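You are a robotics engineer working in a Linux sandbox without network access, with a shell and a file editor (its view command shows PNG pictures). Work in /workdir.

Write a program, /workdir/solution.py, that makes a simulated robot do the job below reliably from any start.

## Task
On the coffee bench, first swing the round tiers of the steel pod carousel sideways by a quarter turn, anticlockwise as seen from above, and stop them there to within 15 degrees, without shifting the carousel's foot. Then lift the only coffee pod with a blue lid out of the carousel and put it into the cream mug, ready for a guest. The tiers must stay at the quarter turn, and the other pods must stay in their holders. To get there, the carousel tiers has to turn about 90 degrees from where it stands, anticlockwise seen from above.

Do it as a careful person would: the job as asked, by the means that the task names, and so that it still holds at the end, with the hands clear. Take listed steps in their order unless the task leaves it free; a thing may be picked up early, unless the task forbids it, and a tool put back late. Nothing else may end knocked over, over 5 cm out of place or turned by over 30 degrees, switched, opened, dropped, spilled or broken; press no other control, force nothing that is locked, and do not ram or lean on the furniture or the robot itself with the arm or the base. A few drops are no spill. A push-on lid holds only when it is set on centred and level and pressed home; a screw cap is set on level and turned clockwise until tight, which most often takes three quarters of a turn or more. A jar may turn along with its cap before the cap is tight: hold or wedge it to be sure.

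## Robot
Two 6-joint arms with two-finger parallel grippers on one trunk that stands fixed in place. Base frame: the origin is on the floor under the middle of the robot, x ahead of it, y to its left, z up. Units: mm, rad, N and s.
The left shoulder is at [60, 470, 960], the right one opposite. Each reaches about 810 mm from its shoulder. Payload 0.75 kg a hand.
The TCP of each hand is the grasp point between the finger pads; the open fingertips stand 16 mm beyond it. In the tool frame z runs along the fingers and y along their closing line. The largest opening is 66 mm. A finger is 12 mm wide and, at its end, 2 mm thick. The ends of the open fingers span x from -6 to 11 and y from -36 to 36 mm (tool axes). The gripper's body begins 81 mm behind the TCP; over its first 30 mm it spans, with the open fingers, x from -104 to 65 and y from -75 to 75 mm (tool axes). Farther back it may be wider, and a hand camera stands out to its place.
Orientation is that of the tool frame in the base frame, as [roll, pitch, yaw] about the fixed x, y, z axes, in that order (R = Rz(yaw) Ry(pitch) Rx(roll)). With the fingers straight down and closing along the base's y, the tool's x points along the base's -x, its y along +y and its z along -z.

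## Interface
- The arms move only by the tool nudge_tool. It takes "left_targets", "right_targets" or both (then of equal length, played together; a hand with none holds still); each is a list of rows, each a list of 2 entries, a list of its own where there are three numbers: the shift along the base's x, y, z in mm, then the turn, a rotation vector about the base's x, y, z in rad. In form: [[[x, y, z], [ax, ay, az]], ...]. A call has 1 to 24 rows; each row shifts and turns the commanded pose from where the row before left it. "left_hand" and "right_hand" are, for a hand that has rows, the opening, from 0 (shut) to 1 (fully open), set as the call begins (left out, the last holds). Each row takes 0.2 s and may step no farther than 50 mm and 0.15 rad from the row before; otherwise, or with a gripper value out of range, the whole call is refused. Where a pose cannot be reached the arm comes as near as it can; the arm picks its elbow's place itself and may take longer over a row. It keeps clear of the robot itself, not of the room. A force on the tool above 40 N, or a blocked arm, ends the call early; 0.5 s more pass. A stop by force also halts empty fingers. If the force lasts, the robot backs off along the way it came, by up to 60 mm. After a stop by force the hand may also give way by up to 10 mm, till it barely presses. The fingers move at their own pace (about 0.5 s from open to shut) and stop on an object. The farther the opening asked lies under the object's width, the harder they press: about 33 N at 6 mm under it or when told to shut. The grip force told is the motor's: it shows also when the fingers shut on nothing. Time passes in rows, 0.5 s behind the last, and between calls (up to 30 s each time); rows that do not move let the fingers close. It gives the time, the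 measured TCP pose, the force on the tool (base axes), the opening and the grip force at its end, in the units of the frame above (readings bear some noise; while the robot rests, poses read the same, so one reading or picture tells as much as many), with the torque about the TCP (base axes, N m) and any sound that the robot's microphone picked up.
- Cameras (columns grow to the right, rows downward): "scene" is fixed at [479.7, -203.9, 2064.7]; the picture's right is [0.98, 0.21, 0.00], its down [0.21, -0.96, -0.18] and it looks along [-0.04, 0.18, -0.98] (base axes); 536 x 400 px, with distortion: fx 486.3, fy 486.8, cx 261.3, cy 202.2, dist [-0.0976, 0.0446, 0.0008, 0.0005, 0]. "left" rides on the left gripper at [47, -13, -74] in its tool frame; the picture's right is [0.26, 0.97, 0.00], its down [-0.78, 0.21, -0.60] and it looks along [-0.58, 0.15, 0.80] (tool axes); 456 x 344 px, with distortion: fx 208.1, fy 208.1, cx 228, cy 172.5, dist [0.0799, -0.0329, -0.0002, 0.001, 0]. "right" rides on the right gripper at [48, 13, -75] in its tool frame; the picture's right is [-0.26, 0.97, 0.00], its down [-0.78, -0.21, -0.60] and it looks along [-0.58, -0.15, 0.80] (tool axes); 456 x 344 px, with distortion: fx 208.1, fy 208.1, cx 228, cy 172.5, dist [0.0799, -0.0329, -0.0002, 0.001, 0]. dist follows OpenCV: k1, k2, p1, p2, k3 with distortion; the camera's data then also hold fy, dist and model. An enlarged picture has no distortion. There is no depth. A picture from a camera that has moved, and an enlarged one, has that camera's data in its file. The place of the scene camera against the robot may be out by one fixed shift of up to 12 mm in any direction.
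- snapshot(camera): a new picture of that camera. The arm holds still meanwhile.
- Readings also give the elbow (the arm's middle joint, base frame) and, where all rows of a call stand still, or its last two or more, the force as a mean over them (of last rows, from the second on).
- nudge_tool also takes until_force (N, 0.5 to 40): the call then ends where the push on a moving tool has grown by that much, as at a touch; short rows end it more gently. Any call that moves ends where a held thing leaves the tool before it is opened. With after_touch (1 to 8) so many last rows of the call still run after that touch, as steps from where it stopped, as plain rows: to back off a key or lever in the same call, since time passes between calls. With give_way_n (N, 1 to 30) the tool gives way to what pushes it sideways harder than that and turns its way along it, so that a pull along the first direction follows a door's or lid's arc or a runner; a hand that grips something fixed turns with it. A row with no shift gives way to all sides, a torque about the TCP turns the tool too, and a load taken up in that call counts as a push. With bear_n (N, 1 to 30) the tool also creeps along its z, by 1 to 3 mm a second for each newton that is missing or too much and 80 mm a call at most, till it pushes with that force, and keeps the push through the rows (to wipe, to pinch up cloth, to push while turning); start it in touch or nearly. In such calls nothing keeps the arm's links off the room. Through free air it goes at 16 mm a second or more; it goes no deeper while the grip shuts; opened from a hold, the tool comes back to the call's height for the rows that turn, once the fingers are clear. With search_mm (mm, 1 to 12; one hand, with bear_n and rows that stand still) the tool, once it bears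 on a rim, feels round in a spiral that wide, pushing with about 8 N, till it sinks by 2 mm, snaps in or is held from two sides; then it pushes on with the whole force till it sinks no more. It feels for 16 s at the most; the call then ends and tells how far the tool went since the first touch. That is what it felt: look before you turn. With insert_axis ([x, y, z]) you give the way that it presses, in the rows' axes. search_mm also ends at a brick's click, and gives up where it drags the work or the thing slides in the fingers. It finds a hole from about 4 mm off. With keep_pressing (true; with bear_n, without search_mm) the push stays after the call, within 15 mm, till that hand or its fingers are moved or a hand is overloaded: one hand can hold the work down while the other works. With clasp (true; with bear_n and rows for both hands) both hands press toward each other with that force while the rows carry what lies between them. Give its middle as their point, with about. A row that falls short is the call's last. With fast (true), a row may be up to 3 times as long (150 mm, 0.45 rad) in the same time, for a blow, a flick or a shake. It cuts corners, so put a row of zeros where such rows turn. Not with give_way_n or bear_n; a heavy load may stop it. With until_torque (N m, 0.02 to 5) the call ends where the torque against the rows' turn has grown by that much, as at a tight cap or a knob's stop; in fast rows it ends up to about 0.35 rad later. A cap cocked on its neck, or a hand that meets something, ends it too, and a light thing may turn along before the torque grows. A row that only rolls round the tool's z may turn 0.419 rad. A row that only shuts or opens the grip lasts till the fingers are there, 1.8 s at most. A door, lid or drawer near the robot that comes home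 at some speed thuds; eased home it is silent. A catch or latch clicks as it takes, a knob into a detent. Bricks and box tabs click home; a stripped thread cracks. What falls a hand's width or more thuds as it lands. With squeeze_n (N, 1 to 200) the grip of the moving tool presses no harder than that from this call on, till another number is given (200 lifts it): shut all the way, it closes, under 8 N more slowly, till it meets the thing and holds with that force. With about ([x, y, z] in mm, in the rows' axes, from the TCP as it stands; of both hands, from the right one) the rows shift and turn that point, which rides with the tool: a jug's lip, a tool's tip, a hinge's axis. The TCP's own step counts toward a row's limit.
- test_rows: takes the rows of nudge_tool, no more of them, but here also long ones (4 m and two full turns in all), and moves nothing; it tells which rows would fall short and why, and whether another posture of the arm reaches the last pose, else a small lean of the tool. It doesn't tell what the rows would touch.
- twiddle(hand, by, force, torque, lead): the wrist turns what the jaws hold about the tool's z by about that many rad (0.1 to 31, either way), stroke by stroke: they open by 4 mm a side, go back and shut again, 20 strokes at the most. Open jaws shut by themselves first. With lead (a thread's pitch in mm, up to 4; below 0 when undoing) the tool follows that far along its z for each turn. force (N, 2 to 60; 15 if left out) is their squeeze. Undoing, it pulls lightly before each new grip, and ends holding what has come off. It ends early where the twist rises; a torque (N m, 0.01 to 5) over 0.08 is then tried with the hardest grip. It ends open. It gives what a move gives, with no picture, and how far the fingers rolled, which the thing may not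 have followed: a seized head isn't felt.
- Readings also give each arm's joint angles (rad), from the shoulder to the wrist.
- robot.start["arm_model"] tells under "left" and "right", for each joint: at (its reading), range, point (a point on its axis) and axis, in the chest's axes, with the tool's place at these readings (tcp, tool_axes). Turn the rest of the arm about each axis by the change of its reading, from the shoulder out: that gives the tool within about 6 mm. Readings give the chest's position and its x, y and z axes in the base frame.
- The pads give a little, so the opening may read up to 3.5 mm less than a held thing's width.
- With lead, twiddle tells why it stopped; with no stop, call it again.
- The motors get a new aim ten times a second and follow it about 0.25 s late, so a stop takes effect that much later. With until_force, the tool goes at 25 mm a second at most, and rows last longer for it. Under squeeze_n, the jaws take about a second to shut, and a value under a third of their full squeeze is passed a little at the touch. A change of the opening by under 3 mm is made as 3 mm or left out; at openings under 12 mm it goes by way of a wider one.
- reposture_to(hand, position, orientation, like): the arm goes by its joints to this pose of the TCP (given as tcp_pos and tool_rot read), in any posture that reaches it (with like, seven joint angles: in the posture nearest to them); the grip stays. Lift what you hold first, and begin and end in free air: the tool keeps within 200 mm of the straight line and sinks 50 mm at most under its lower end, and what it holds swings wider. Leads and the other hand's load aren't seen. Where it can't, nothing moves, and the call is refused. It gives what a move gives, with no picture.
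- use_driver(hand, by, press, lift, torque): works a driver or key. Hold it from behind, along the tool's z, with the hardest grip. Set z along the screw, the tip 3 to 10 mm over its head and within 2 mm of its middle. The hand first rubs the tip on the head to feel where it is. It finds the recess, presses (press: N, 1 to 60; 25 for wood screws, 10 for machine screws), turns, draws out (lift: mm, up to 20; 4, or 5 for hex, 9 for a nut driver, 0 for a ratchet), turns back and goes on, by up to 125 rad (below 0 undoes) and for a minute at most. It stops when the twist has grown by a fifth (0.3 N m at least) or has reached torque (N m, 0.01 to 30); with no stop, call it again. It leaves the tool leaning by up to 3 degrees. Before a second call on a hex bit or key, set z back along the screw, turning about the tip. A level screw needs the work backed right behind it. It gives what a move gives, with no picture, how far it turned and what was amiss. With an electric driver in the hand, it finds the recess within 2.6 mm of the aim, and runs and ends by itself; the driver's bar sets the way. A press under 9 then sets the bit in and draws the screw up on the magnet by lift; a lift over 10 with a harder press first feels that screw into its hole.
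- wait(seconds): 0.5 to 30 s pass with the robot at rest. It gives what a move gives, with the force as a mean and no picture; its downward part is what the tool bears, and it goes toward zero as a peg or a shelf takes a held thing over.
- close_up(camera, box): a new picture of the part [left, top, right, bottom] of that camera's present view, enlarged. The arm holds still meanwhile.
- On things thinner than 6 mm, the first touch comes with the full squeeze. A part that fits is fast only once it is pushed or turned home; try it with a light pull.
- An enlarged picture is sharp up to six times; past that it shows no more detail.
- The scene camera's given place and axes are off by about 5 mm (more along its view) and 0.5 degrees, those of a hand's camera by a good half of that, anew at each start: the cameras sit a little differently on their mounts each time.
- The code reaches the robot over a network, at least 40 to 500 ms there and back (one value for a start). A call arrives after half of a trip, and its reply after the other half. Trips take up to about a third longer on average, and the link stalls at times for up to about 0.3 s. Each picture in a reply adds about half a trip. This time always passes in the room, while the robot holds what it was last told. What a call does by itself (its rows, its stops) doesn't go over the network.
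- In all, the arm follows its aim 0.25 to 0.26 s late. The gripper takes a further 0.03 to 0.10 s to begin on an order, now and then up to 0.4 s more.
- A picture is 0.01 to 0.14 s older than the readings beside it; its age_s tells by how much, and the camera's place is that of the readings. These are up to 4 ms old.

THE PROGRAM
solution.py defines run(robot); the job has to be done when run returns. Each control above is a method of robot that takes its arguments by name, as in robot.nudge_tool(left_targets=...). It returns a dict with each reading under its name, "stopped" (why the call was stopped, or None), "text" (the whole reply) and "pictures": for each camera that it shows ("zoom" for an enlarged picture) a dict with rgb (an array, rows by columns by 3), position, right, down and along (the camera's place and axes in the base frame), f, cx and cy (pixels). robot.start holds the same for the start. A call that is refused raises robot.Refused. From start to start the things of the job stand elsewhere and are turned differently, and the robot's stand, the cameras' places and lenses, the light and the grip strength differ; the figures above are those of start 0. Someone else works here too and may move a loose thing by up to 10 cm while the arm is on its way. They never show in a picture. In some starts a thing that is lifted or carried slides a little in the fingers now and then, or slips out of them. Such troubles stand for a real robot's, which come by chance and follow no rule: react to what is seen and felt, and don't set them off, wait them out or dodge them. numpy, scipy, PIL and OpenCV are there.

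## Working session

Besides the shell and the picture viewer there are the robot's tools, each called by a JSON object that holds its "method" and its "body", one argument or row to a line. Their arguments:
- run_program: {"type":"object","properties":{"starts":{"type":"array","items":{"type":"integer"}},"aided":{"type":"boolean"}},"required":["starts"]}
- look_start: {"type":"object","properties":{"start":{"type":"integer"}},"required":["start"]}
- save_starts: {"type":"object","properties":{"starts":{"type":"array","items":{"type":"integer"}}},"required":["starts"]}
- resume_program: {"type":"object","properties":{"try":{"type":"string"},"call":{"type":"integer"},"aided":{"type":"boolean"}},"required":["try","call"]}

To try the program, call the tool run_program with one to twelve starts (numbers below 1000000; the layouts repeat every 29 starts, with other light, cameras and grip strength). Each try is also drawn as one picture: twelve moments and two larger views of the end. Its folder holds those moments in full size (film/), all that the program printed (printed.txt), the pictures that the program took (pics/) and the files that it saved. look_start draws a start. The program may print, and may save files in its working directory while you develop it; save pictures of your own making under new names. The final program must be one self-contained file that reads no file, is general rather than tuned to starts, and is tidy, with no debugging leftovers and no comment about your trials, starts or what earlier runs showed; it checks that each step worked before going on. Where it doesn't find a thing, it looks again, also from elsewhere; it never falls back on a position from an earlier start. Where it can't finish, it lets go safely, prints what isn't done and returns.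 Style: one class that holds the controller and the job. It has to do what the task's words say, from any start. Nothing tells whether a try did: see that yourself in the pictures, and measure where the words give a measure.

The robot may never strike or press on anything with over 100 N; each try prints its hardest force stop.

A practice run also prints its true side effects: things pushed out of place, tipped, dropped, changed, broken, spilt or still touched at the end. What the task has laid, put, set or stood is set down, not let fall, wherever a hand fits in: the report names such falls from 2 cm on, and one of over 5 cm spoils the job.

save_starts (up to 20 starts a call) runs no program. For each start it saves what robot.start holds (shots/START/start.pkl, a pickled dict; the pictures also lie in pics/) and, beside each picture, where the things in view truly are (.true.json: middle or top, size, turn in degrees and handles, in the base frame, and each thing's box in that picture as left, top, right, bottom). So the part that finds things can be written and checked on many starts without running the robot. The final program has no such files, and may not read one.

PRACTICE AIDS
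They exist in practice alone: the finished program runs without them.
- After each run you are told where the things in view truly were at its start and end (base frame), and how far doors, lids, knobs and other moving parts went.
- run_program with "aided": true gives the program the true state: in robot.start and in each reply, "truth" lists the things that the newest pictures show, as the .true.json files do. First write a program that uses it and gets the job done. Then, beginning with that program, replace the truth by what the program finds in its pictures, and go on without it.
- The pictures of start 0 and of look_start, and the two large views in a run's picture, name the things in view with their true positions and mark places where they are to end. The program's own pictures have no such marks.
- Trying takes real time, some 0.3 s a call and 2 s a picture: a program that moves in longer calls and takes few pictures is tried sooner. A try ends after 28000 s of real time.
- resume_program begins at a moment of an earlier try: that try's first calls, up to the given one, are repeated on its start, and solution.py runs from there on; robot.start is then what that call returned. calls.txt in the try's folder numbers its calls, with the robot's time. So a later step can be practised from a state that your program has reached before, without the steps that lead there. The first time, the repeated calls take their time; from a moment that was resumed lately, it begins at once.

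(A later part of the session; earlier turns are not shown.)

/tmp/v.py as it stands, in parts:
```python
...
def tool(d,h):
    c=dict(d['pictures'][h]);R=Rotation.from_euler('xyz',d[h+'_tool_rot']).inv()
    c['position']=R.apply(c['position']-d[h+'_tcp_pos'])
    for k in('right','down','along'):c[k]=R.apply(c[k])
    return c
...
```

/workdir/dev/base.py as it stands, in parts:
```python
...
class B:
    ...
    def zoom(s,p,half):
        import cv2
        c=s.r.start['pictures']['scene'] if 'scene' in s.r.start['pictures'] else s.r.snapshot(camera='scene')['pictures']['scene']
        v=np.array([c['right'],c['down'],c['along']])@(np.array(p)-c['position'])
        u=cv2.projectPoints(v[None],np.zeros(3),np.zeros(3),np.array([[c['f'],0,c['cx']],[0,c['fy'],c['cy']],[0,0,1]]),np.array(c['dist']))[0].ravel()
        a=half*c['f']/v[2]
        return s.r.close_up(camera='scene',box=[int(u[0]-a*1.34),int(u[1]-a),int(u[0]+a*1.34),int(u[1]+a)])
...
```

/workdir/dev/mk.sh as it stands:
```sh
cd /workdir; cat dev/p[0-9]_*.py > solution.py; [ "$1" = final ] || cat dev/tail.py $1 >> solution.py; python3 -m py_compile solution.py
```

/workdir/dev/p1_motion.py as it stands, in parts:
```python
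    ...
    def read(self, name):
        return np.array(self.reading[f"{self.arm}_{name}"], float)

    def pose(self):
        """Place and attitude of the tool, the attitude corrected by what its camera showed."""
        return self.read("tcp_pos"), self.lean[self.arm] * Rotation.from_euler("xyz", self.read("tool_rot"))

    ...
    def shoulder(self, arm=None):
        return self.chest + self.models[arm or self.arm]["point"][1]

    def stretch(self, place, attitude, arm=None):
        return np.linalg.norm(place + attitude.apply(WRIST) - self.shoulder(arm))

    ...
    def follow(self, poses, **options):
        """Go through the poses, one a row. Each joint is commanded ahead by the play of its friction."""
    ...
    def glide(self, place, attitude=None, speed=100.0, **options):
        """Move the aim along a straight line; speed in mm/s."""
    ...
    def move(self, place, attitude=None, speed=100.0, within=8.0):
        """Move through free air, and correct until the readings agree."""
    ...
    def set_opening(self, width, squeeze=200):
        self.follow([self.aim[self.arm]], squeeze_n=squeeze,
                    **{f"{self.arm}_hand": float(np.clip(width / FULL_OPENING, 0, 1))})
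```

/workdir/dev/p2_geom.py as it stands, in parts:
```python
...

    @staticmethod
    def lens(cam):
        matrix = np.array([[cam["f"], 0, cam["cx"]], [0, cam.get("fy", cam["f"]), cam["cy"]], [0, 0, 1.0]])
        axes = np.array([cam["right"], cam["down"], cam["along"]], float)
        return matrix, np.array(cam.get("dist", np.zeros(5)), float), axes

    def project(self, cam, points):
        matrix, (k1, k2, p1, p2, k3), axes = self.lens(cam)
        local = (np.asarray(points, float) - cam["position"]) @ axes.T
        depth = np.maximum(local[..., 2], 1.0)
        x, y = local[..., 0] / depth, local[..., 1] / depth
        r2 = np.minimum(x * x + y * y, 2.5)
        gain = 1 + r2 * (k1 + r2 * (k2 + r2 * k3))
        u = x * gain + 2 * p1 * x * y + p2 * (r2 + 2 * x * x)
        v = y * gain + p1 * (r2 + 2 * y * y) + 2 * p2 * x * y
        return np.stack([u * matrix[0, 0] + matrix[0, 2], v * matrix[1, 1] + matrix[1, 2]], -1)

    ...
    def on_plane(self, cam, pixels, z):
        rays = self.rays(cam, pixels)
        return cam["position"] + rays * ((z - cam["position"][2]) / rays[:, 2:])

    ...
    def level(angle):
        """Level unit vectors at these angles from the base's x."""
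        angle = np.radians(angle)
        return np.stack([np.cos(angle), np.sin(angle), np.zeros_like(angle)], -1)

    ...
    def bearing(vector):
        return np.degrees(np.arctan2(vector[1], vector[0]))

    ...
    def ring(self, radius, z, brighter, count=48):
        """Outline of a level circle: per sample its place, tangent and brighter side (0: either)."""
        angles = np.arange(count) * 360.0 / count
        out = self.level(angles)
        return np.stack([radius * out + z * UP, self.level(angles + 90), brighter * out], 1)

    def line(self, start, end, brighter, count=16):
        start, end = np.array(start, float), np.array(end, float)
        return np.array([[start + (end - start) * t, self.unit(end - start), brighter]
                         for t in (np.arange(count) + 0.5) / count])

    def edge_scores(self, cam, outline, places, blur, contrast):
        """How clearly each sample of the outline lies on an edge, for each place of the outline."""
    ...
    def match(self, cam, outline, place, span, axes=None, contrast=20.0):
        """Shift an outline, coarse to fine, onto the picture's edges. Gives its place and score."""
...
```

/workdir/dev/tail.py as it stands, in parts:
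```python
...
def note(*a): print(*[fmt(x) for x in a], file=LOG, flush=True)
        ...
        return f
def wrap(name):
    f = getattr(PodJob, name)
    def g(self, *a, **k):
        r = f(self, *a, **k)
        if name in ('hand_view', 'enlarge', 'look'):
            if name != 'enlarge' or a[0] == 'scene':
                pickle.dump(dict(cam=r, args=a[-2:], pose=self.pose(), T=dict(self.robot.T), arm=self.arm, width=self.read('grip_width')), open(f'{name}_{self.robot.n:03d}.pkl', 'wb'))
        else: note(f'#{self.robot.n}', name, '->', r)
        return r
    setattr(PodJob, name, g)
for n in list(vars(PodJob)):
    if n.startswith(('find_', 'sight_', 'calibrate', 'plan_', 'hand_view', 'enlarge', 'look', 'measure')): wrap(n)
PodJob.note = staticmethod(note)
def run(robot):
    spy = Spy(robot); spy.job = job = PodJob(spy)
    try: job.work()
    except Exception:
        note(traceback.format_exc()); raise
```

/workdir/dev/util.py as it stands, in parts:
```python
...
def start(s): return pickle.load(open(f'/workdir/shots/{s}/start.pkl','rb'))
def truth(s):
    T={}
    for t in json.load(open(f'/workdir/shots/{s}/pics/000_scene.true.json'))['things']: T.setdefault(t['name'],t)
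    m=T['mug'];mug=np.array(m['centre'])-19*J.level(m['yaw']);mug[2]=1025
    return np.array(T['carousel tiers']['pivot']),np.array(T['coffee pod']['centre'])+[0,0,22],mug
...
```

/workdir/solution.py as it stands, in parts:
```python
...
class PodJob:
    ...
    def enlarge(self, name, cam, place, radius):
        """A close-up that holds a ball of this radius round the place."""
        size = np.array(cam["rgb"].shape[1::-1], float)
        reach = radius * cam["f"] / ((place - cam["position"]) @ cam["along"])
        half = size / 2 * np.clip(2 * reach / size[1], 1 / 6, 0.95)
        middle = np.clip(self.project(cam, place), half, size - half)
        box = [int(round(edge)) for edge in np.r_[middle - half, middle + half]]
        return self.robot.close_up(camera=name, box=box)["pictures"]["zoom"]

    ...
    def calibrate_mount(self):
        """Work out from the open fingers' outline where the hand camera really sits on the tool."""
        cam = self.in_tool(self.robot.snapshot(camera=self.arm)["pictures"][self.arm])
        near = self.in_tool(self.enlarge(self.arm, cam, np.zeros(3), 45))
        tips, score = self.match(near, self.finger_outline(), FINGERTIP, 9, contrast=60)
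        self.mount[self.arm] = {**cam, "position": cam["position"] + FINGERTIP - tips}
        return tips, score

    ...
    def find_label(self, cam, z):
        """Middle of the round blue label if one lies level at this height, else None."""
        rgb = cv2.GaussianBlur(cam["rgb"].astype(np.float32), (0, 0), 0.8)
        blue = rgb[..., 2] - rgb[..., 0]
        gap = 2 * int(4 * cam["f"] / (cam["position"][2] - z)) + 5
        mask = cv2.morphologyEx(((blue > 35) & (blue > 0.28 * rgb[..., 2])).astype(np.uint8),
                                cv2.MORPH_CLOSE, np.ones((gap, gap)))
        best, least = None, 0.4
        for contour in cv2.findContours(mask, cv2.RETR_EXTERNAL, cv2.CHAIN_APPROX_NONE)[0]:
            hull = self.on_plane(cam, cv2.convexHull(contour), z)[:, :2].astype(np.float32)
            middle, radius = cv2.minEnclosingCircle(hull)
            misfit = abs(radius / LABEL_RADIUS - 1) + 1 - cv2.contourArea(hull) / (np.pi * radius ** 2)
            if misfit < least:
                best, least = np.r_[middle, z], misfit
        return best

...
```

View /workdir/pics/t.png

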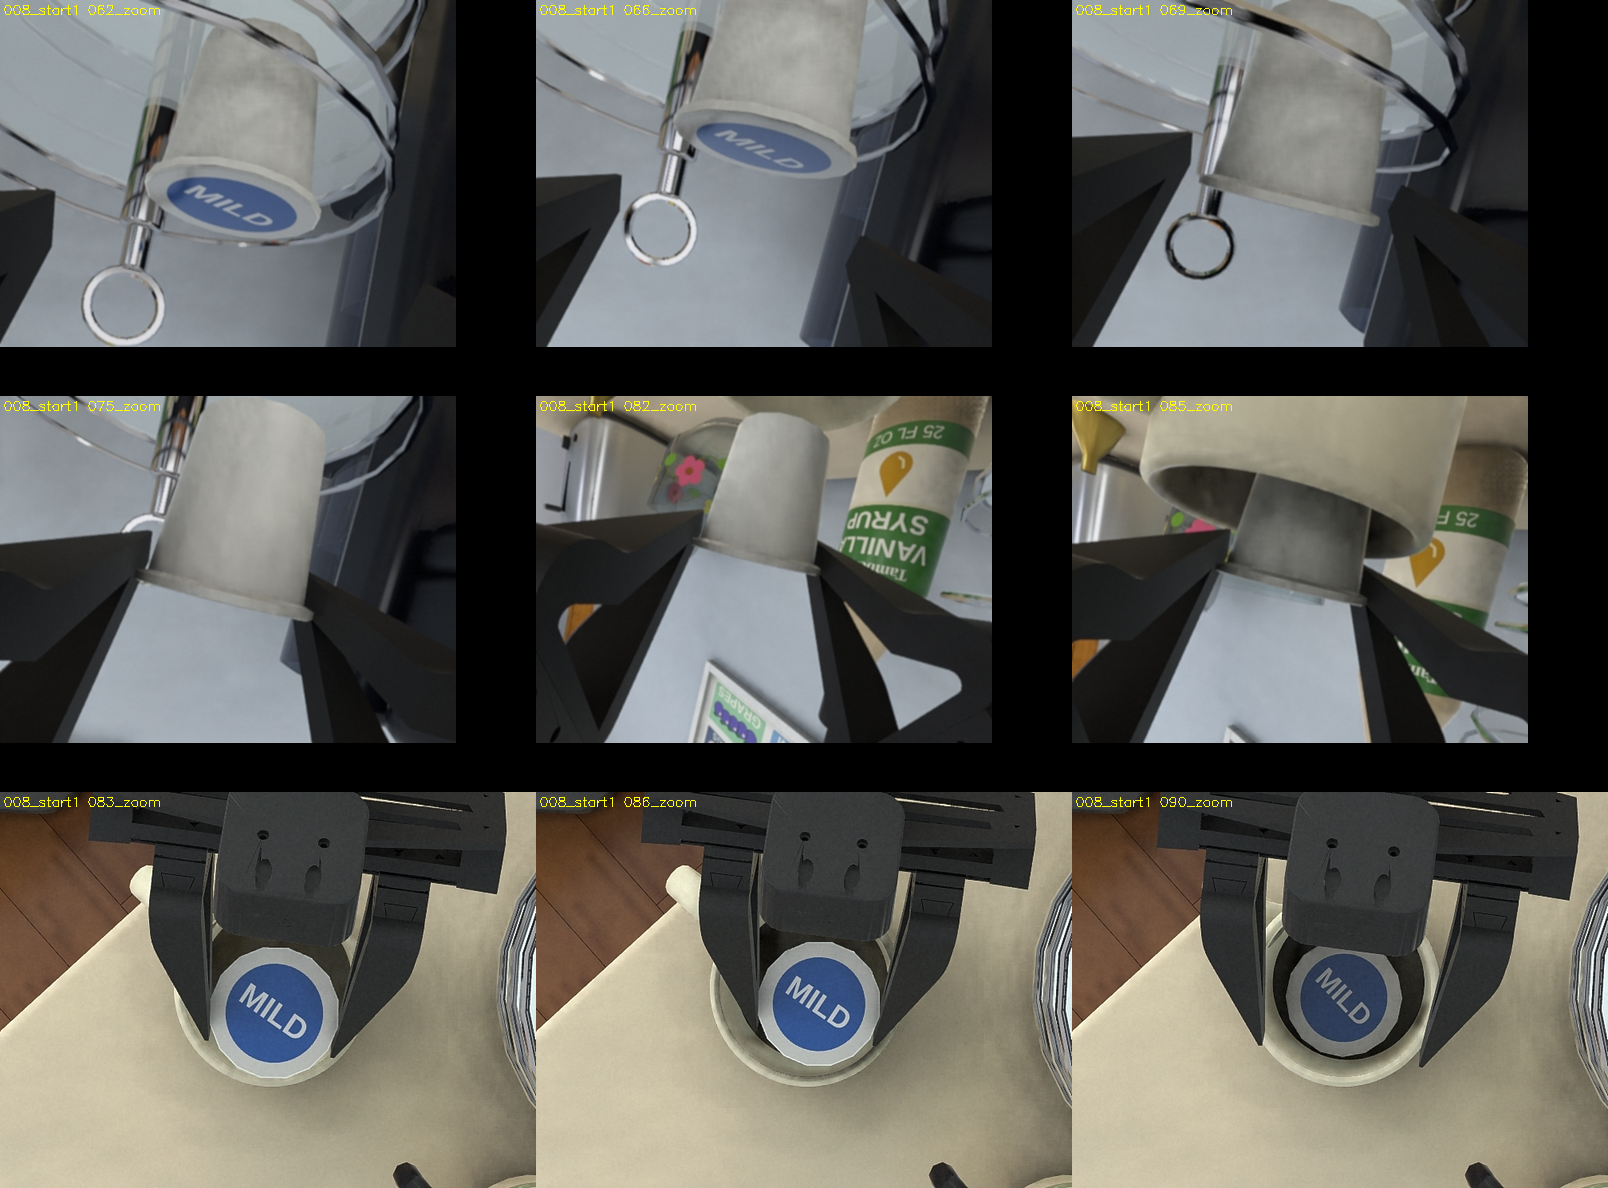

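```bash
cd /workdir && cp -r dev /tmp/dev_old && cat > dev/p0_head.py <<'EOF'
"""Turn the pod carousel by a quarter turn, then put the blue-lidded pod into the mug.

Lengths are in mm and angles in degrees, except joint angles and rotation vectors (rad).
"""
import cv2
import numpy as np
from scipy.optimize import least_squares
from scipy.spatial.transform import Rotation

UP = np.array([0.0, 0.0, 1.0])
FLAT = np.eye(3)[:2]
SIDE = {"left": 1, "right": -1}
JOINTS = [0, 1, 3, 4, 5, 6]

BENCH_Z = 930.0
TIER_Z = BENCH_Z + 157.0
RAIL_HEIGHT = 20.0
RAIL_RADIUS = 83.0
POD_HEIGHT = 44.0
LABEL_RADIUS = 18.7
MUG_RIM_Z = BENCH_Z + 95.0
MUG_OUTER = 39.0
MUG_INNER = 34.5
QUARTER_TURN = 92.0

FULL_OPENING = 66.0
EASY_REACH = 580.0
# Points of the hand, in the tool frame.
FINGERTIP = np.array([0.0, 0.0, 16.0])
FINGER_EDGE = np.array([13.2, -17.2, -12.0])
PINCH = np.array([0.0, 0.0, 2.0])
WRIST = np.array([0.0, 0.0, -200.0])
HAND_CORNERS = np.array([[x, side * y, z] for side in (-1, 1)
                         for x, y, z in ((0, 60, -40), (0, 75, -81), (0, 75, -111), (65, 30, -81))], float)


class PodJob:
    """The controller and the job."""

    class Trouble(Exception):
        """A step did not work out."""

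    def __init__(self, robot):
        self.robot = robot
        self.reading = robot.start
        self.chest = np.array(robot.start["chest position"], float)
        self.models = robot.start["arm_model"]
        self.lead = {arm: np.zeros(6) for arm in SIDE}
        self.lean = {arm: Rotation.identity() for arm in SIDE}
        self.offset = {arm: np.zeros(3) for arm in SIDE}
        self.mount = {}
        self.aim = {}
        self.arm = "left"
        self.hub = None

EOF
python3 - <<'EOF'
import re
s=open('/workdir/dev/p2_geom.py').read()
s=s.replace('''    @staticmethod
    def unit(vector):''','''    @staticmethod
    def wrap(angle):
        return (angle + 180) % 360 - 180

    @staticmethod
    def unit(vector):''')
open('/workdir/dev/p2_geom.py','w').write(s)
EOF
cat > dev/p3_see.py <<'EOF'
    # ------------------------------------------------------------------ cameras

    def look(self, name="scene"):
        return {**self.robot.snapshot(camera=name)["pictures"][name], "name": name}

    def enlarge(self, cam, place, radius):
        """A close-up that holds a ball of this radius round the place."""
        size = np.array(cam["rgb"].shape[1::-1], float)
        reach = radius * cam["f"] / ((place - cam["position"]) @ cam["along"])
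        half = size / 2 * np.clip(2 * reach / size[1], 1 / 6, 0.95)
        middle = np.clip(self.project(cam, place), half, size - half)
        box = [int(round(edge)) for edge in np.r_[middle - half, middle + half]]
        near = self.robot.close_up(camera=cam["name"], box=box)["pictures"]["zoom"]
        return {**near, **{key: cam[key] for key in ("name", "position", "right", "down", "along")}}

    @staticmethod
    def moved_camera(cam, turn, shift):
        moved = {key: turn.apply(cam[key]) for key in ("position", "right", "down", "along")}
        return {**cam, **moved, "position": moved["position"] + shift}

    def calibrate_mount(self):
        """Work out from the open fingers' outline where the hand camera really sits on the tool."""
        back = Rotation.from_euler("xyz", self.read("tool_rot")).inv()
        cam = self.moved_camera(self.look(self.arm), back, -back.apply(self.read("tcp_pos")))
        half = FULL_OPENING / 2
        outline = np.vstack([edge for s in (-1, 1) for edge in (
            self.line([8.2, s * (half + 2.9), 0], [13.6, s * (half + 18.2), -30], [1, 0, 0]),
            self.line([-1.5, s * half, 0], [-17.7, s * (half + 4.5), -45], [0, -s, 0]),
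            self.line([8.2, s * half, 0], [-1.5, s * half, 0], [0, -s, 0], 8))])
        tips, score = self.match(self.enlarge(cam, np.zeros(3), 45), outline, FINGERTIP, 9, contrast=60)
        self.mount[self.arm] = {**cam, "position": cam["position"] + (FINGERTIP - tips) * (score > 0.25)}
        return tips, score

    def hand_view(self, place, radius):
        at, attitude = self.pose()
        return self.enlarge(self.moved_camera(self.mount[self.arm], attitude, at), place, radius)

    # ------------------------------------------------------------------ finding things from above

    @staticmethod
    def blue_patches(cam, gap):
        """A picture's blueness, and the convex outlines of its blue patches with gaps (px) bridged."""
        rgb = cv2.GaussianBlur(cam["rgb"].astype(np.float32), (0, 0), 0.8)
        blue = rgb[..., 2] - rgb[..., 0]
        mask = ((blue > 28) & (blue > 0.28 * rgb[..., 2])).astype(np.uint8)
        mask = cv2.morphologyEx(mask, cv2.MORPH_CLOSE, np.ones((2 * int(gap / 2) + 1,) * 2))
        contours = cv2.findContours(mask, cv2.RETR_EXTERNAL, cv2.CHAIN_APPROX_NONE)[0]
        return blue, [cv2.convexHull(contour) for contour in contours if len(contour) > 12]

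    def find_label(self, cam, z):
        """Middle of the round blue label if one lies level at this height, else None."""
        best, least = None, 0.4
        for patch in self.blue_patches(cam, 4 + 8 * cam["f"] / (cam["position"][2] - z))[1]:
            hull = self.on_plane(cam, patch, z)[:, :2].astype(np.float32)
            middle, radius = cv2.minEnclosingCircle(hull)
            misfit = abs(radius / LABEL_RADIUS - 1) + 1 - cv2.contourArea(hull) / (np.pi * radius ** 2)
            if misfit < least:
                best, least = np.r_[middle, z], misfit
        return best

    def find_carousel(self, cam):
        """Middles of the top tier and of the blue lid on it, or None."""
        lid = self.find_label(cam, TIER_Z + POD_HEIGHT)
        if lid is None:
            return None
        hub = self.match(cam, self.ring(RAIL_RADIUS - 4, RAIL_HEIGHT / 2, -1), lid - POD_HEIGHT * UP, 64, FLAT)[0]
        near = self.enlarge(cam, hub, 125)
        outline = np.vstack([self.ring(RAIL_RADIUS - 2, RAIL_HEIGHT, 0), self.ring(RAIL_RADIUS + 1.5, RAIL_HEIGHT, 0),
                             self.ring(RAIL_RADIUS - 2.5, 0, -1)])
        hub, score = self.match(near, outline, hub, 12, FLAT)
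        lid = self.find_label(near, lid[2])
        return None if lid is None or score < 0.3 else (hub, lid)

    def rim_outline(self, count):
        return np.vstack([self.ring(MUG_INNER, 0, 1, count), self.ring(MUG_OUTER, 0, -1, count)])

    def find_mug(self, cam):
        """Middle of the mug's rim, or None."""
        xs, ys = np.meshgrid(np.arange(250, 800, 4.0), np.arange(-450, 450, 4.0))
        places = np.c_[xs.ravel(), ys.ravel(), np.full(xs.size, MUG_RIM_Z)]
        scores = self.edge_scores(cam, self.rim_outline(24), places, 1.0, 20).mean(1)
        for _ in range(4):
            place = places[scores.argmax()]
            rim, score = self.match(self.enlarge(cam, place, 80), self.rim_outline(48), place, 6, FLAT)
            if score > 0.4:
                return rim
            scores[np.linalg.norm(places - place, axis=1) < 20] = -1
        return None

    def seek(self, finder, what):
        """Look for a thing from above."""
        found = finder(self.look())
        if found is None:
            self.park()
            found = finder(self.look())
        if found is None:
            raise self.Trouble(f"{what} is not to be seen")
        return found

    # ------------------------------------------------------------------ measuring things from the hand

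    def fit_label(self, cam, blue, patch):
        """Middle and facing direction of a round label that has this outline, and the misfit (px)."""
        inside = cv2.fillConvexPoly(np.zeros(blue.shape, np.uint8), patch, 1)
        around = cv2.dilate(inside, np.ones((7, 7)))
        edge = (np.percentile(blue[inside > 0], 70) + np.percentile(blue[around > inside], 20)) / 2
        hull = cv2.convexHull(cv2.findNonZero(around * (blue >= edge)))
        border = cv2.findContours(cv2.fillConvexPoly(0 * inside, hull, 1), cv2.RETR_EXTERNAL,
                                  cv2.CHAIN_APPROX_NONE)[0][0][:, 0]
        rays = [self.rays(cam, border + step) for step in ([0, 0], [0.1, 0], [0, 0.1])]

        def misfit(x):
            normal, to_middle = np.r_[x[3:], 1], x[:3] - cam["position"]
            radii = [np.linalg.norm(r * ((to_middle @ normal) / (r @ normal))[:, None] - to_middle, axis=1)
                     for r in rays]
            return 0.1 * (radii[0] - LABEL_RADIUS) / np.hypot(radii[1] - radii[0], radii[2] - radii[0])

        first = cam["position"] + rays[0].mean(0) * LABEL_RADIUS * cam["f"] / cv2.minEnclosingCircle(patch)[1]
        fit = least_squares(misfit, np.r_[first, 0, 0], loss="soft_l1", x_scale=[1, 1, 1, 0.01, 0.01], max_nfev=60)
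        return fit.x[:3], self.unit(np.r_[fit.x[3:], 1]), np.abs(fit.fun).mean()

    def sight_lid(self, lid):
        """Measure the lid from the hand, and learn from it how far the arm's readings are out."""
        guess = lid + self.offset[self.arm]
        cam = self.hand_view(guess, 55)
        scale = cam["f"] / np.linalg.norm(guess - cam["position"])
        blue, patches = self.blue_patches(cam, 5 * scale)
        for patch in patches:
            if cv2.minEnclosingCircle(patch)[1] < 0.6 * LABEL_RADIUS * scale:
                continue
            seen, facing, misfit = self.fit_label(cam, blue, patch)
            righting, at = Rotation.from_rotvec(np.cross(facing, UP)), self.pose()[0]
            seen = at + righting.apply(seen - at)
            if misfit < 0.8 and facing[2] > 0.97 and np.linalg.norm(seen - guess) < 45:
                self.lean[self.arm] = righting * self.lean[self.arm]
                self.offset[self.arm] = seen - lid
                return True
        return False

    def sight_mug(self, guess, span):
        """Middle of the mug's rim as the hand sees it, and how clearly."""
        cam = self.hand_view(guess, 65)
        view = (cam["position"] - guess)[:2]
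        flank = np.degrees(np.arccos(MUG_OUTER / np.linalg.norm(view)))
        sides = MUG_OUTER * self.level(self.bearing(view) + np.array([-flank, flank]))
        outline = np.vstack([self.ring(MUG_INNER, 0, 1), self.ring(MUG_OUTER, 0, 0)]
                            + [self.line(side, side - 40 * UP, np.zeros(3)) for side in sides])
        return self.match(cam, outline, guess, span)

EOF
cat > dev/p4_job.py <<'EOF'
    # ------------------------------------------------------------------ planning

    def room(self, place, attitude):
        """Clearance of the hand from the bench, the tiers and the tall things that flank the carousel."""
        x, y, z = (place + attitude.apply(HAND_CORNERS) - self.hub).T
        tiers = np.maximum(np.hypot(x, y) - RAIL_RADIUS - 5, z - RAIL_HEIGHT - 15)
        flanks = np.minimum(np.maximum(-135 - x, 125 - y), np.maximum(-x, y + 90))
        return np.min([tiers, flanks, z + TIER_Z - BENCH_Z])

    def plan_grip(self, arm, lid, rise, tilt):
        """The attitude that best holds the pod at this place and above it, and its margin (mm)."""
        options = []
        for heading in np.arange(-75, 76, 3.0):
            attitude = self.attitude(heading, tilt)
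            slack = EASY_REACH - self.stretch(lid + rise * UP, attitude, arm)
            options.append((min(slack, self.room(lid, attitude) - 15, 20 + slack / 100), heading))
        margin, heading = max(options)
        return self.attitude(heading, tilt), margin

    def plan_carry(self, lid, goal, arms=tuple(SIDE)):
        """The arm and the steepest tilt that can take the pod from lid to goal, or None."""
        for tilt in range(50, 79, 4):
            margin, arm = max((min(self.plan_grip(arm, lid, 40, tilt)[1], self.plan_grip(arm, goal, 50, tilt)[1]), arm)
                              for arm in arms)
            if margin > 0:
                return arm, tilt
        return None

    def ahead(self, attitude):
        """The level direction in which the fingers point."""
        return self.level(self.bearing(attitude.apply(UP)))

    # ------------------------------------------------------------------ getting about

    def park(self):
        self.move(self.shoulder() + [180, 0, 250], self.attitude(0, 0), speed=200, within=25)

    def use(self, arm):
        """Work with this arm from now on; the other one makes way."""
        for self.arm in sorted(SIDE, key=arm.__eq__):
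            self.aim[self.arm] = self.pose()
            if self.arm != arm and abs(self.pose()[0][1] - self.shoulder()[1]) > 80:
                self.park()

    def stand_back(self, attitude=None):
        """Wait in front of the carousel, out of the scene camera's way."""
        side = SIDE[self.arm]
        self.move(self.hub + [-240, 30 * side - 10, 85], attitude or self.attitude(10 - 30 * side, 60),
                  speed=150, within=15)

    def survey(self, lid):
        """Sight the lid from a safe distance, along a line that the carousel's pole leaves free."""
        self.set_opening(FULL_OPENING)
        self.stand_back()
        for side in (197, 207, 187, 222):
            if abs(self.wrap(side - self.bearing(self.hub - lid))) < 28:
                continue
            for tilt in range(50, 75, 4):
                attitude = self.attitude(12 - 28 * SIDE[self.arm], tilt)
                place = lid + 230 * self.level(side) + 85 * self.ahead(attitude) + 60 * UP
                if self.stretch(place, attitude) < EASY_REACH:
                    break
            self.move(place, attitude)
            self.calibrate_mount()
            if self.sight_lid(lid):
                return True
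        return False

    # ------------------------------------------------------------------ turning the tiers

    def stroke_pose(self, angle, height, arm=None):
        """Tool pose that holds one edge of the shut fingers this high over the top rail."""
        arm = arm or self.arm
        side = SIDE[arm]
        touch = self.hub + self.offset[arm] + RAIL_RADIUS * self.level(angle) + (RAIL_HEIGHT + height) * UP
        attitude = self.attitude(10 - 30 * side, 70) * Rotation.from_euler("z", 20 * side, degrees=True)
        return touch - attitude.apply(FINGER_EDGE * [1, side, 1]), attitude

    def stroke(self, first, sweep, height):
        """Brush along the top rail: lightly enough to take the tiers along, but not the foot."""
        self.move(*self.stroke_pose(first, 40))
        self.move(*self.stroke_pose(first, height + 14), speed=30, within=3)
        self.aim[self.arm] = self.pose()
        self.glide(*self.stroke_pose(first, height), speed=18)
        angles = first + np.linspace(0, sweep, int(abs(sweep) / 2.2) + 2)[1:]
        self.follow([self.stroke_pose(angle, height) for angle in angles])
        self.glide(*self.stroke_pose(angles[-1], 40), speed=40)
        self.stand_back(self.aim[self.arm][1])

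    def turn_tiers(self):
        self.hub, lid = self.seek(self.find_carousel, "the carousel with the blue pod")
        self.use(min(SIDE, key=lambda arm: self.stretch(*self.stroke_pose(200, 40, arm), arm)))
        if not self.survey(lid):
            raise self.Trouble("the hand camera does not make out the blue pod")
        self.set_opening(0)
        goal = self.bearing(lid - self.hub) + QUARTER_TURN
        to_go, height = QUARTER_TURN, 3.0
        for _ in range(14):
            sweep = np.clip(to_go, -48, 48)
            self.stroke(224 - max(sweep, 0), sweep, height)
            self.hub, lid = self.seek(self.find_carousel, "the carousel with the blue pod")
            before, to_go = to_go, self.wrap(goal - self.bearing(lid - self.hub))
            if abs(to_go) < 5:
                return lid
            if (before - to_go) / sweep < 0.5:
                height -= 3
        raise self.Trouble("the tiers do not follow the finger")

    # ------------------------------------------------------------------ moving the pod

    def pick(self, lid, tilt):
        attitude = self.plan_grip(self.arm, lid, 40, tilt)[0]
        ahead = self.ahead(attitude)
        self.set_opening(FULL_OPENING)
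        for back, up in ((90, 55), (35, 42)):
            self.move(lid + self.offset[self.arm] - back * ahead + up * UP, attitude, within=5)
            if self.arm not in self.mount:
                self.calibrate_mount()
            if not self.sight_lid(lid):
                raise self.Trouble("the hand camera does not make out the blue pod")
        place = lid + self.offset[self.arm] - attitude.apply(PINCH)
        self.move(place - 25 * ahead + 12 * UP, speed=40, within=4)
        self.move(place, speed=25, within=1.5)
        self.hand_view(place - 10 * UP, 50)
        self.set_opening(0, 10)
        self.set_opening(0, 10)
        self.move(place + 40 * UP, speed=40, within=6)
        self.hand_view(place + 25 * UP, 50)
        self.move(place + 40 * UP - 90 * ahead)
        self.stand_back(attitude)

    def deliver(self, tilt):
        rim = self.seek(self.find_mug, "the mug")
        attitude = self.plan_grip(self.arm, rim + 18 * UP, 50, tilt)[0]
        ahead = self.ahead(attitude)
        hold = -attitude.apply(PINCH)
        goal = rim + self.offset[self.arm]
        lookout = goal - 110 * ahead - 60 * SIDE[self.arm] * np.cross(UP, ahead) + 65 * UP
        self.move(lookout, attitude, within=4)
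        self.sight_mug(goal, 24)
        self.move(goal + 65 * UP + hold, speed=60, within=2)
        self.sight_mug(goal, 12)
        self.find_label(self.enlarge(self.look(), rim, 80), MUG_RIM_Z + 65)
        self.move(goal + 32 * UP + hold, speed=25, within=3)
        self.sight_mug(goal, 12)
        self.move(goal + 20 * UP + hold, speed=25, within=2)
        self.sight_mug(goal, 12)
        self.set_opening(58)
        self.move(goal + 65 * UP + hold, speed=40)
        self.move(lookout)
        self.stand_back()
        self.enlarge(self.look(), rim, 80)

    def work(self):
        lid = self.turn_tiers()
        rim = self.seek(self.find_mug, "the mug")
        arm, tilt = self.plan_carry(lid, rim + 18 * UP)
        self.use(arm)
        self.stand_back()
        self.pick(lid, tilt)
        self.deliver(tilt)


def run(robot):
    PodJob(robot).work()
EOF
python3 - <<'EOF'
s=open('/workdir/dev/tail.py').read()
a=s.index("def wrap(name):"); b=s.index("PodJob.note =")
s=s[:a]+'''def wrap(name):
    f = getattr(PodJob, name)
    def g(self, *a, **k):
        if name == 'stroke': note('STROKE', *a)
        r = f(self, *a, **k)
        if name in ('enlarge', 'look'):
            pickle.dump(dict(cam=r, args=a[1:], pose=self.pose(), T=dict(self.robot.T), arm=self.arm, width=self.read('grip_width'), by=[x.name for x in traceback.extract_stack()[-9:] if x.name != 'g']), open(f'{self.robot.n:03d}_{name}_{r["name"]}.pkl', 'wb'))
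        elif name == 'sight_lid': note(f'#{self.robot.n}', name, '->', r, 'offset', self.offset[self.arm], 'lean', np.degrees(self.lean[self.arm].as_rotvec()))
        elif name == 'sight_mug':
            T = self.robot.T; at, att = self.pose()
            true = np.array(T['mug'][0]) + [0, 0, 48] - T['coffee pod'][0] - [0, 0, 22] + at + att.apply(PINCH) if T else a[0]
            note(f'#{self.robot.n}', name, '->', r, 'guess err', a[0] - true, 'seen err', None if r is None else (r[0] if isinstance(r, tuple) else r) - true)
        elif name != 'stroke': note(f'#{self.robot.n}', name, '->', r)
        return r
    setattr(PodJob, name, g)
for n in list(vars(PodJob)):
    if n.startswith(('find_', 'sight_', 'fit_', 'calibrate', 'plan_carry', 'enlarge', 'look', 'measure', 'match', 'check')) or n == 'stroke': wrap(n)
'''+s[b:]
open('/workdir/dev/tail.py','w').write(s)
EOF
sh dev/mk.sh; cat > /tmp/plan.py <<'EOF'
import sys;sys.path.insert(0,'/workdir/dev')
from util import *
import types,time
for s in range(20):
    j=PodJob(types.SimpleNamespace(start=start(s)))
    C,lid,mug=truth(s);j.hub=np.r_[C[:2],TIER_Z]
    lid=j.hub+55*j.level(149.)+44*UP
    t=time.time();p=j.plan_carry(lid,mug+18*UP);t=time.time()-t
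    ta=min(SIDE, key=lambda arm: j.stretch(*j.stroke_pose(200, 40, arm), arm))
    o=[s,C[:2],(mug-C)[:2].round(),'turn',ta,round(max(j.stretch(*j.stroke_pose(a,40,ta),ta) for a in (176,224))),p]
    if p:
        for q,r in((lid,40),(mug+18*UP,50)):
            a,m=j.plan_grip(p[0],q,r,p[1]);o+=['h',round(j.bearing(a.apply(UP))),'m',round(m),'room',round(j.room(q,a))]
    print(*o,round(t,1),j.reading['left_tcp_pos'])
EOF
python3 /tmp/plan.py
```

```text
0 [620.  15.] [-111. -153.] turn right 580 None 0.1 [300.2, 469.8, 1158.7]
1 [570. 115.] [-116. -132.] turn left 526 ('left', 50) h 3 m 10 room 25 h -36 m 20 room 36 0.0 [282.0, 214.0, 1215.8]
2 [570.  65.] [ -88. -160.] turn left 560 ('left', 62) h 3 m 11 room 26 h -42 m 0 room 19 0.0 [300.2, 469.9, 1158.1]
3 [620. 115.] [-109. -170.] turn left 555 ('left', 58) h 0 m 7 room 22 h -48 m 5 room 32 0.0 [284.0, 212.5, 1215.6]
4 [520. 115.] [-122. -216.] turn left 500 ('left', 50) h 12 m 20 room 35 h -60 m 7 room 56 0.0 [292.9, 199.6, 1215.3]
5 [520. 115.] [-129. -211.] turn left 500 ('left', 50) h 12 m 20 room 35 h -60 m 13 room 58 0.0 [285.8, 209.8, 1215.5]
6 [570.  65.] [-125. -156.] turn left 560 ('left', 54) h -3 m 2 room 17 h -57 m 4 room 27 0.0 [297.8, 193.2, 1213.9]
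7 [620.  65.] [-111. -162.] turn left 588 ('left', 70) h 0 m 7 room 22 h -51 m 8 room 27 0.0 [300.1, 470.3, 1158.5]
8 [520. 115.] [-144. -241.] turn left 500 ('left', 54) h 15 m 18 room 33 h -63 m 9 room 85 0.0 [284.2, 212.8, 1215.5]
9 [570.  65.] [-110. -185.] turn left 560 ('left', 66) h 6 m 10 room 25 h -57 m 8 room 30 0.0 [300.5, 469.6, 1158.4]
10 [520. 115.] [ -98. -189.] turn left 500 ('left', 50) h 12 m 20 room 35 h -51 m 15 room 32 0.0 [291.5, 201.5, 1215.4]
11 [570. 115.] [-137. -174.] turn left 526 ('left', 50) h 3 m 10 room 25 h -54 m 20 room 50 0.0 [300.2, 470.0, 1158.0]
12 [570.  65.] [-121. -151.] turn left 560 ('left', 54) h -3 m 2 room 17 h -54 m 6 room 25 0.0 [300.1, 470.1, 1158.0]
13 [520.  15.] [-121. -144.] turn right 525 ('left', 58) h -3 m 2 room 17 h -54 m 6 room 21 0.0 [300.2, 469.9, 1158.3]
14 [570.  65.] [-115. -144.] turn left 560 ('left', 54) h -3 m 2 room 17 h -48 m 7 room 25 0.0 [244.2, 157.3, 1214.1]
15 [520. 115.] [-153. -207.] turn left 500 ('left', 50) h 12 m 20 room 35 h -60 m 20 room 74 0.0 [293.8, 198.6, 1215.1]
16 [570.  65.] [-130. -141.] turn left 560 ('left', 54) h -3 m 2 room 17 h -51 m 17 room 33 0.0 [245.4, 156.2, 1213.9]
17 [570. 115.] [-150. -224.] turn left 526 ('left', 54) h 6 m 14 room 29 h -57 m 2 room 86 0.0 [300.4, 470.5, 1158.5]
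18 [520.  65.] [ -88. -166.] turn left 535 ('left', 58) h 6 m 14 room 29 h -42 m 7 room 22 0.0 [300.4, 470.1, 1158.5]
19 [620.  65.] [-125. -201.] turn left 588 ('left', 78) h 9 m 2 room 17 h -54 m 3 room 57 0.1 [300.5, 470.4, 1158.5]
```

```bash
cd /workdir && python3 - <<'EOF'
s=open('dev/p4_job.py').read()
a=s.index("    def plan_grip"); b=s.index("    def ahead")
s=s[:a]+'''    def plan_grip(self, arm, lid, tilt):
        """The attitude that best holds the pod at this place and just above it, and its margin (mm)."""
        options = []
        for heading in np.arange(-75, 76, 3.0):
            attitude = self.attitude(heading, tilt)
            slack = REACH - self.stretch(lid + 38 * UP, attitude, arm)
            options.append((min(slack, self.room(lid, attitude) - 12, 25 + slack / 100), heading))
        margin, heading = max(options)
        return self.attitude(heading, tilt), margin

    def plan_carry(self, lid, goal):
        """The arm and tilt with which to take the pod from lid to goal, or None. Steep is better."""
        options = []
        for arm in SIDE:
            for tilt in range(50, 79, 4):
                margin = min(self.plan_grip(arm, place, tilt)[1] for place in (lid, goal))
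                if margin > 0:
                    options.append((min(margin, 20) - 0.4 * tilt, arm, tilt))
        return max(options)[1:] if options else None

'''+s[b:]
s=s.replace("self.plan_grip(self.arm, lid, 40, tilt)","self.plan_grip(self.arm, lid, tilt)").replace("rim + 18 * UP, 50, tilt","rim + 18 * UP, tilt").replace("< EASY_REACH","< REACH - 10")
open('dev/p4_job.py','w').write(s)
s=open('dev/p0_head.py').read().replace("EASY_REACH = 580.0","REACH = 592.0")
open('dev/p0_head.py','w').write(s)
EOF
sed -i 's/j.plan_grip(p\[0\],q,r,p\[1\])/j.plan_grip(p[0],q,p[1])/; s/,round(t,1),j.reading.*)$/)/' /tmp/plan.py; python3 /tmp/plan.py; sh dev/mk.sh
```

```text
0 [620.  15.] [-111. -153.] turn right 580 ('right', 78) h 48 m 5 room 17 h 36 m 27 room 66
1 [570. 115.] [-116. -132.] turn left 526 ('left', 54) h 9 m 21 room 33 h -33 m 26 room 40
2 [570.  65.] [ -88. -160.] turn left 560 ('left', 62) h 6 m 16 room 28 h -39 m 12 room 24
3 [620. 115.] [-109. -170.] turn left 555 ('left', 62) h 9 m 16 room 28 h -42 m 25 room 42
4 [520. 115.] [-122. -216.] turn left 500 ('left', 50) h 15 m 23 room 35 h -60 m 24 room 56
5 [520. 115.] [-129. -211.] turn left 500 ('left', 50) h 15 m 23 room 35 h -60 m 25 room 58
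6 [570.  65.] [-125. -156.] turn left 560 ('left', 62) h 6 m 16 room 28 h -48 m 25 room 41
7 [620.  65.] [-111. -162.] turn left 588 ('left', 66) h 0 m 10 room 22 h -51 m 15 room 27
8 [520. 115.] [-144. -241.] turn left 500 ('left', 54) h 21 m 21 room 33 h -63 m 25 room 85
9 [570.  65.] [-110. -185.] turn left 560 ('left', 62) h 6 m 16 room 28 h -57 m 14 room 30
10 [520. 115.] [ -98. -189.] turn left 500 ('left', 50) h 15 m 23 room 35 h -45 m 25 room 40
11 [570. 115.] [-137. -174.] turn left 526 ('left', 54) h 9 m 21 room 33 h -54 m 26 room 50
12 [570.  65.] [-121. -151.] turn left 560 ('left', 62) h 6 m 16 room 28 h -45 m 25 room 40
13 [520.  15.] [-121. -144.] turn right 525 ('right', 62) h 45 m 16 room 28 h 45 m 27 room 94
14 [570.  65.] [-115. -144.] turn left 560 ('left', 62) h 6 m 16 room 28 h -39 m 25 room 41
15 [520. 115.] [-153. -207.] turn left 500 ('left', 50) h 15 m 23 room 35 h -60 m 25 room 74
16 [570.  65.] [-130. -141.] turn left 560 ('left', 62) h 6 m 16 room 28 h -48 m 26 room 40
17 [570. 115.] [-150. -224.] turn left 526 ('left', 54) h 9 m 21 room 33 h -57 m 19 room 86
18 [520.  65.] [ -88. -166.] turn left 535 ('left', 58) h 9 m 18 room 30 h -36 m 19 room 31
19 [620.  65.] [-125. -201.] turn left 588 ('left', 74) h 9 m 8 room 20 h -54 m 11 room 57
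```

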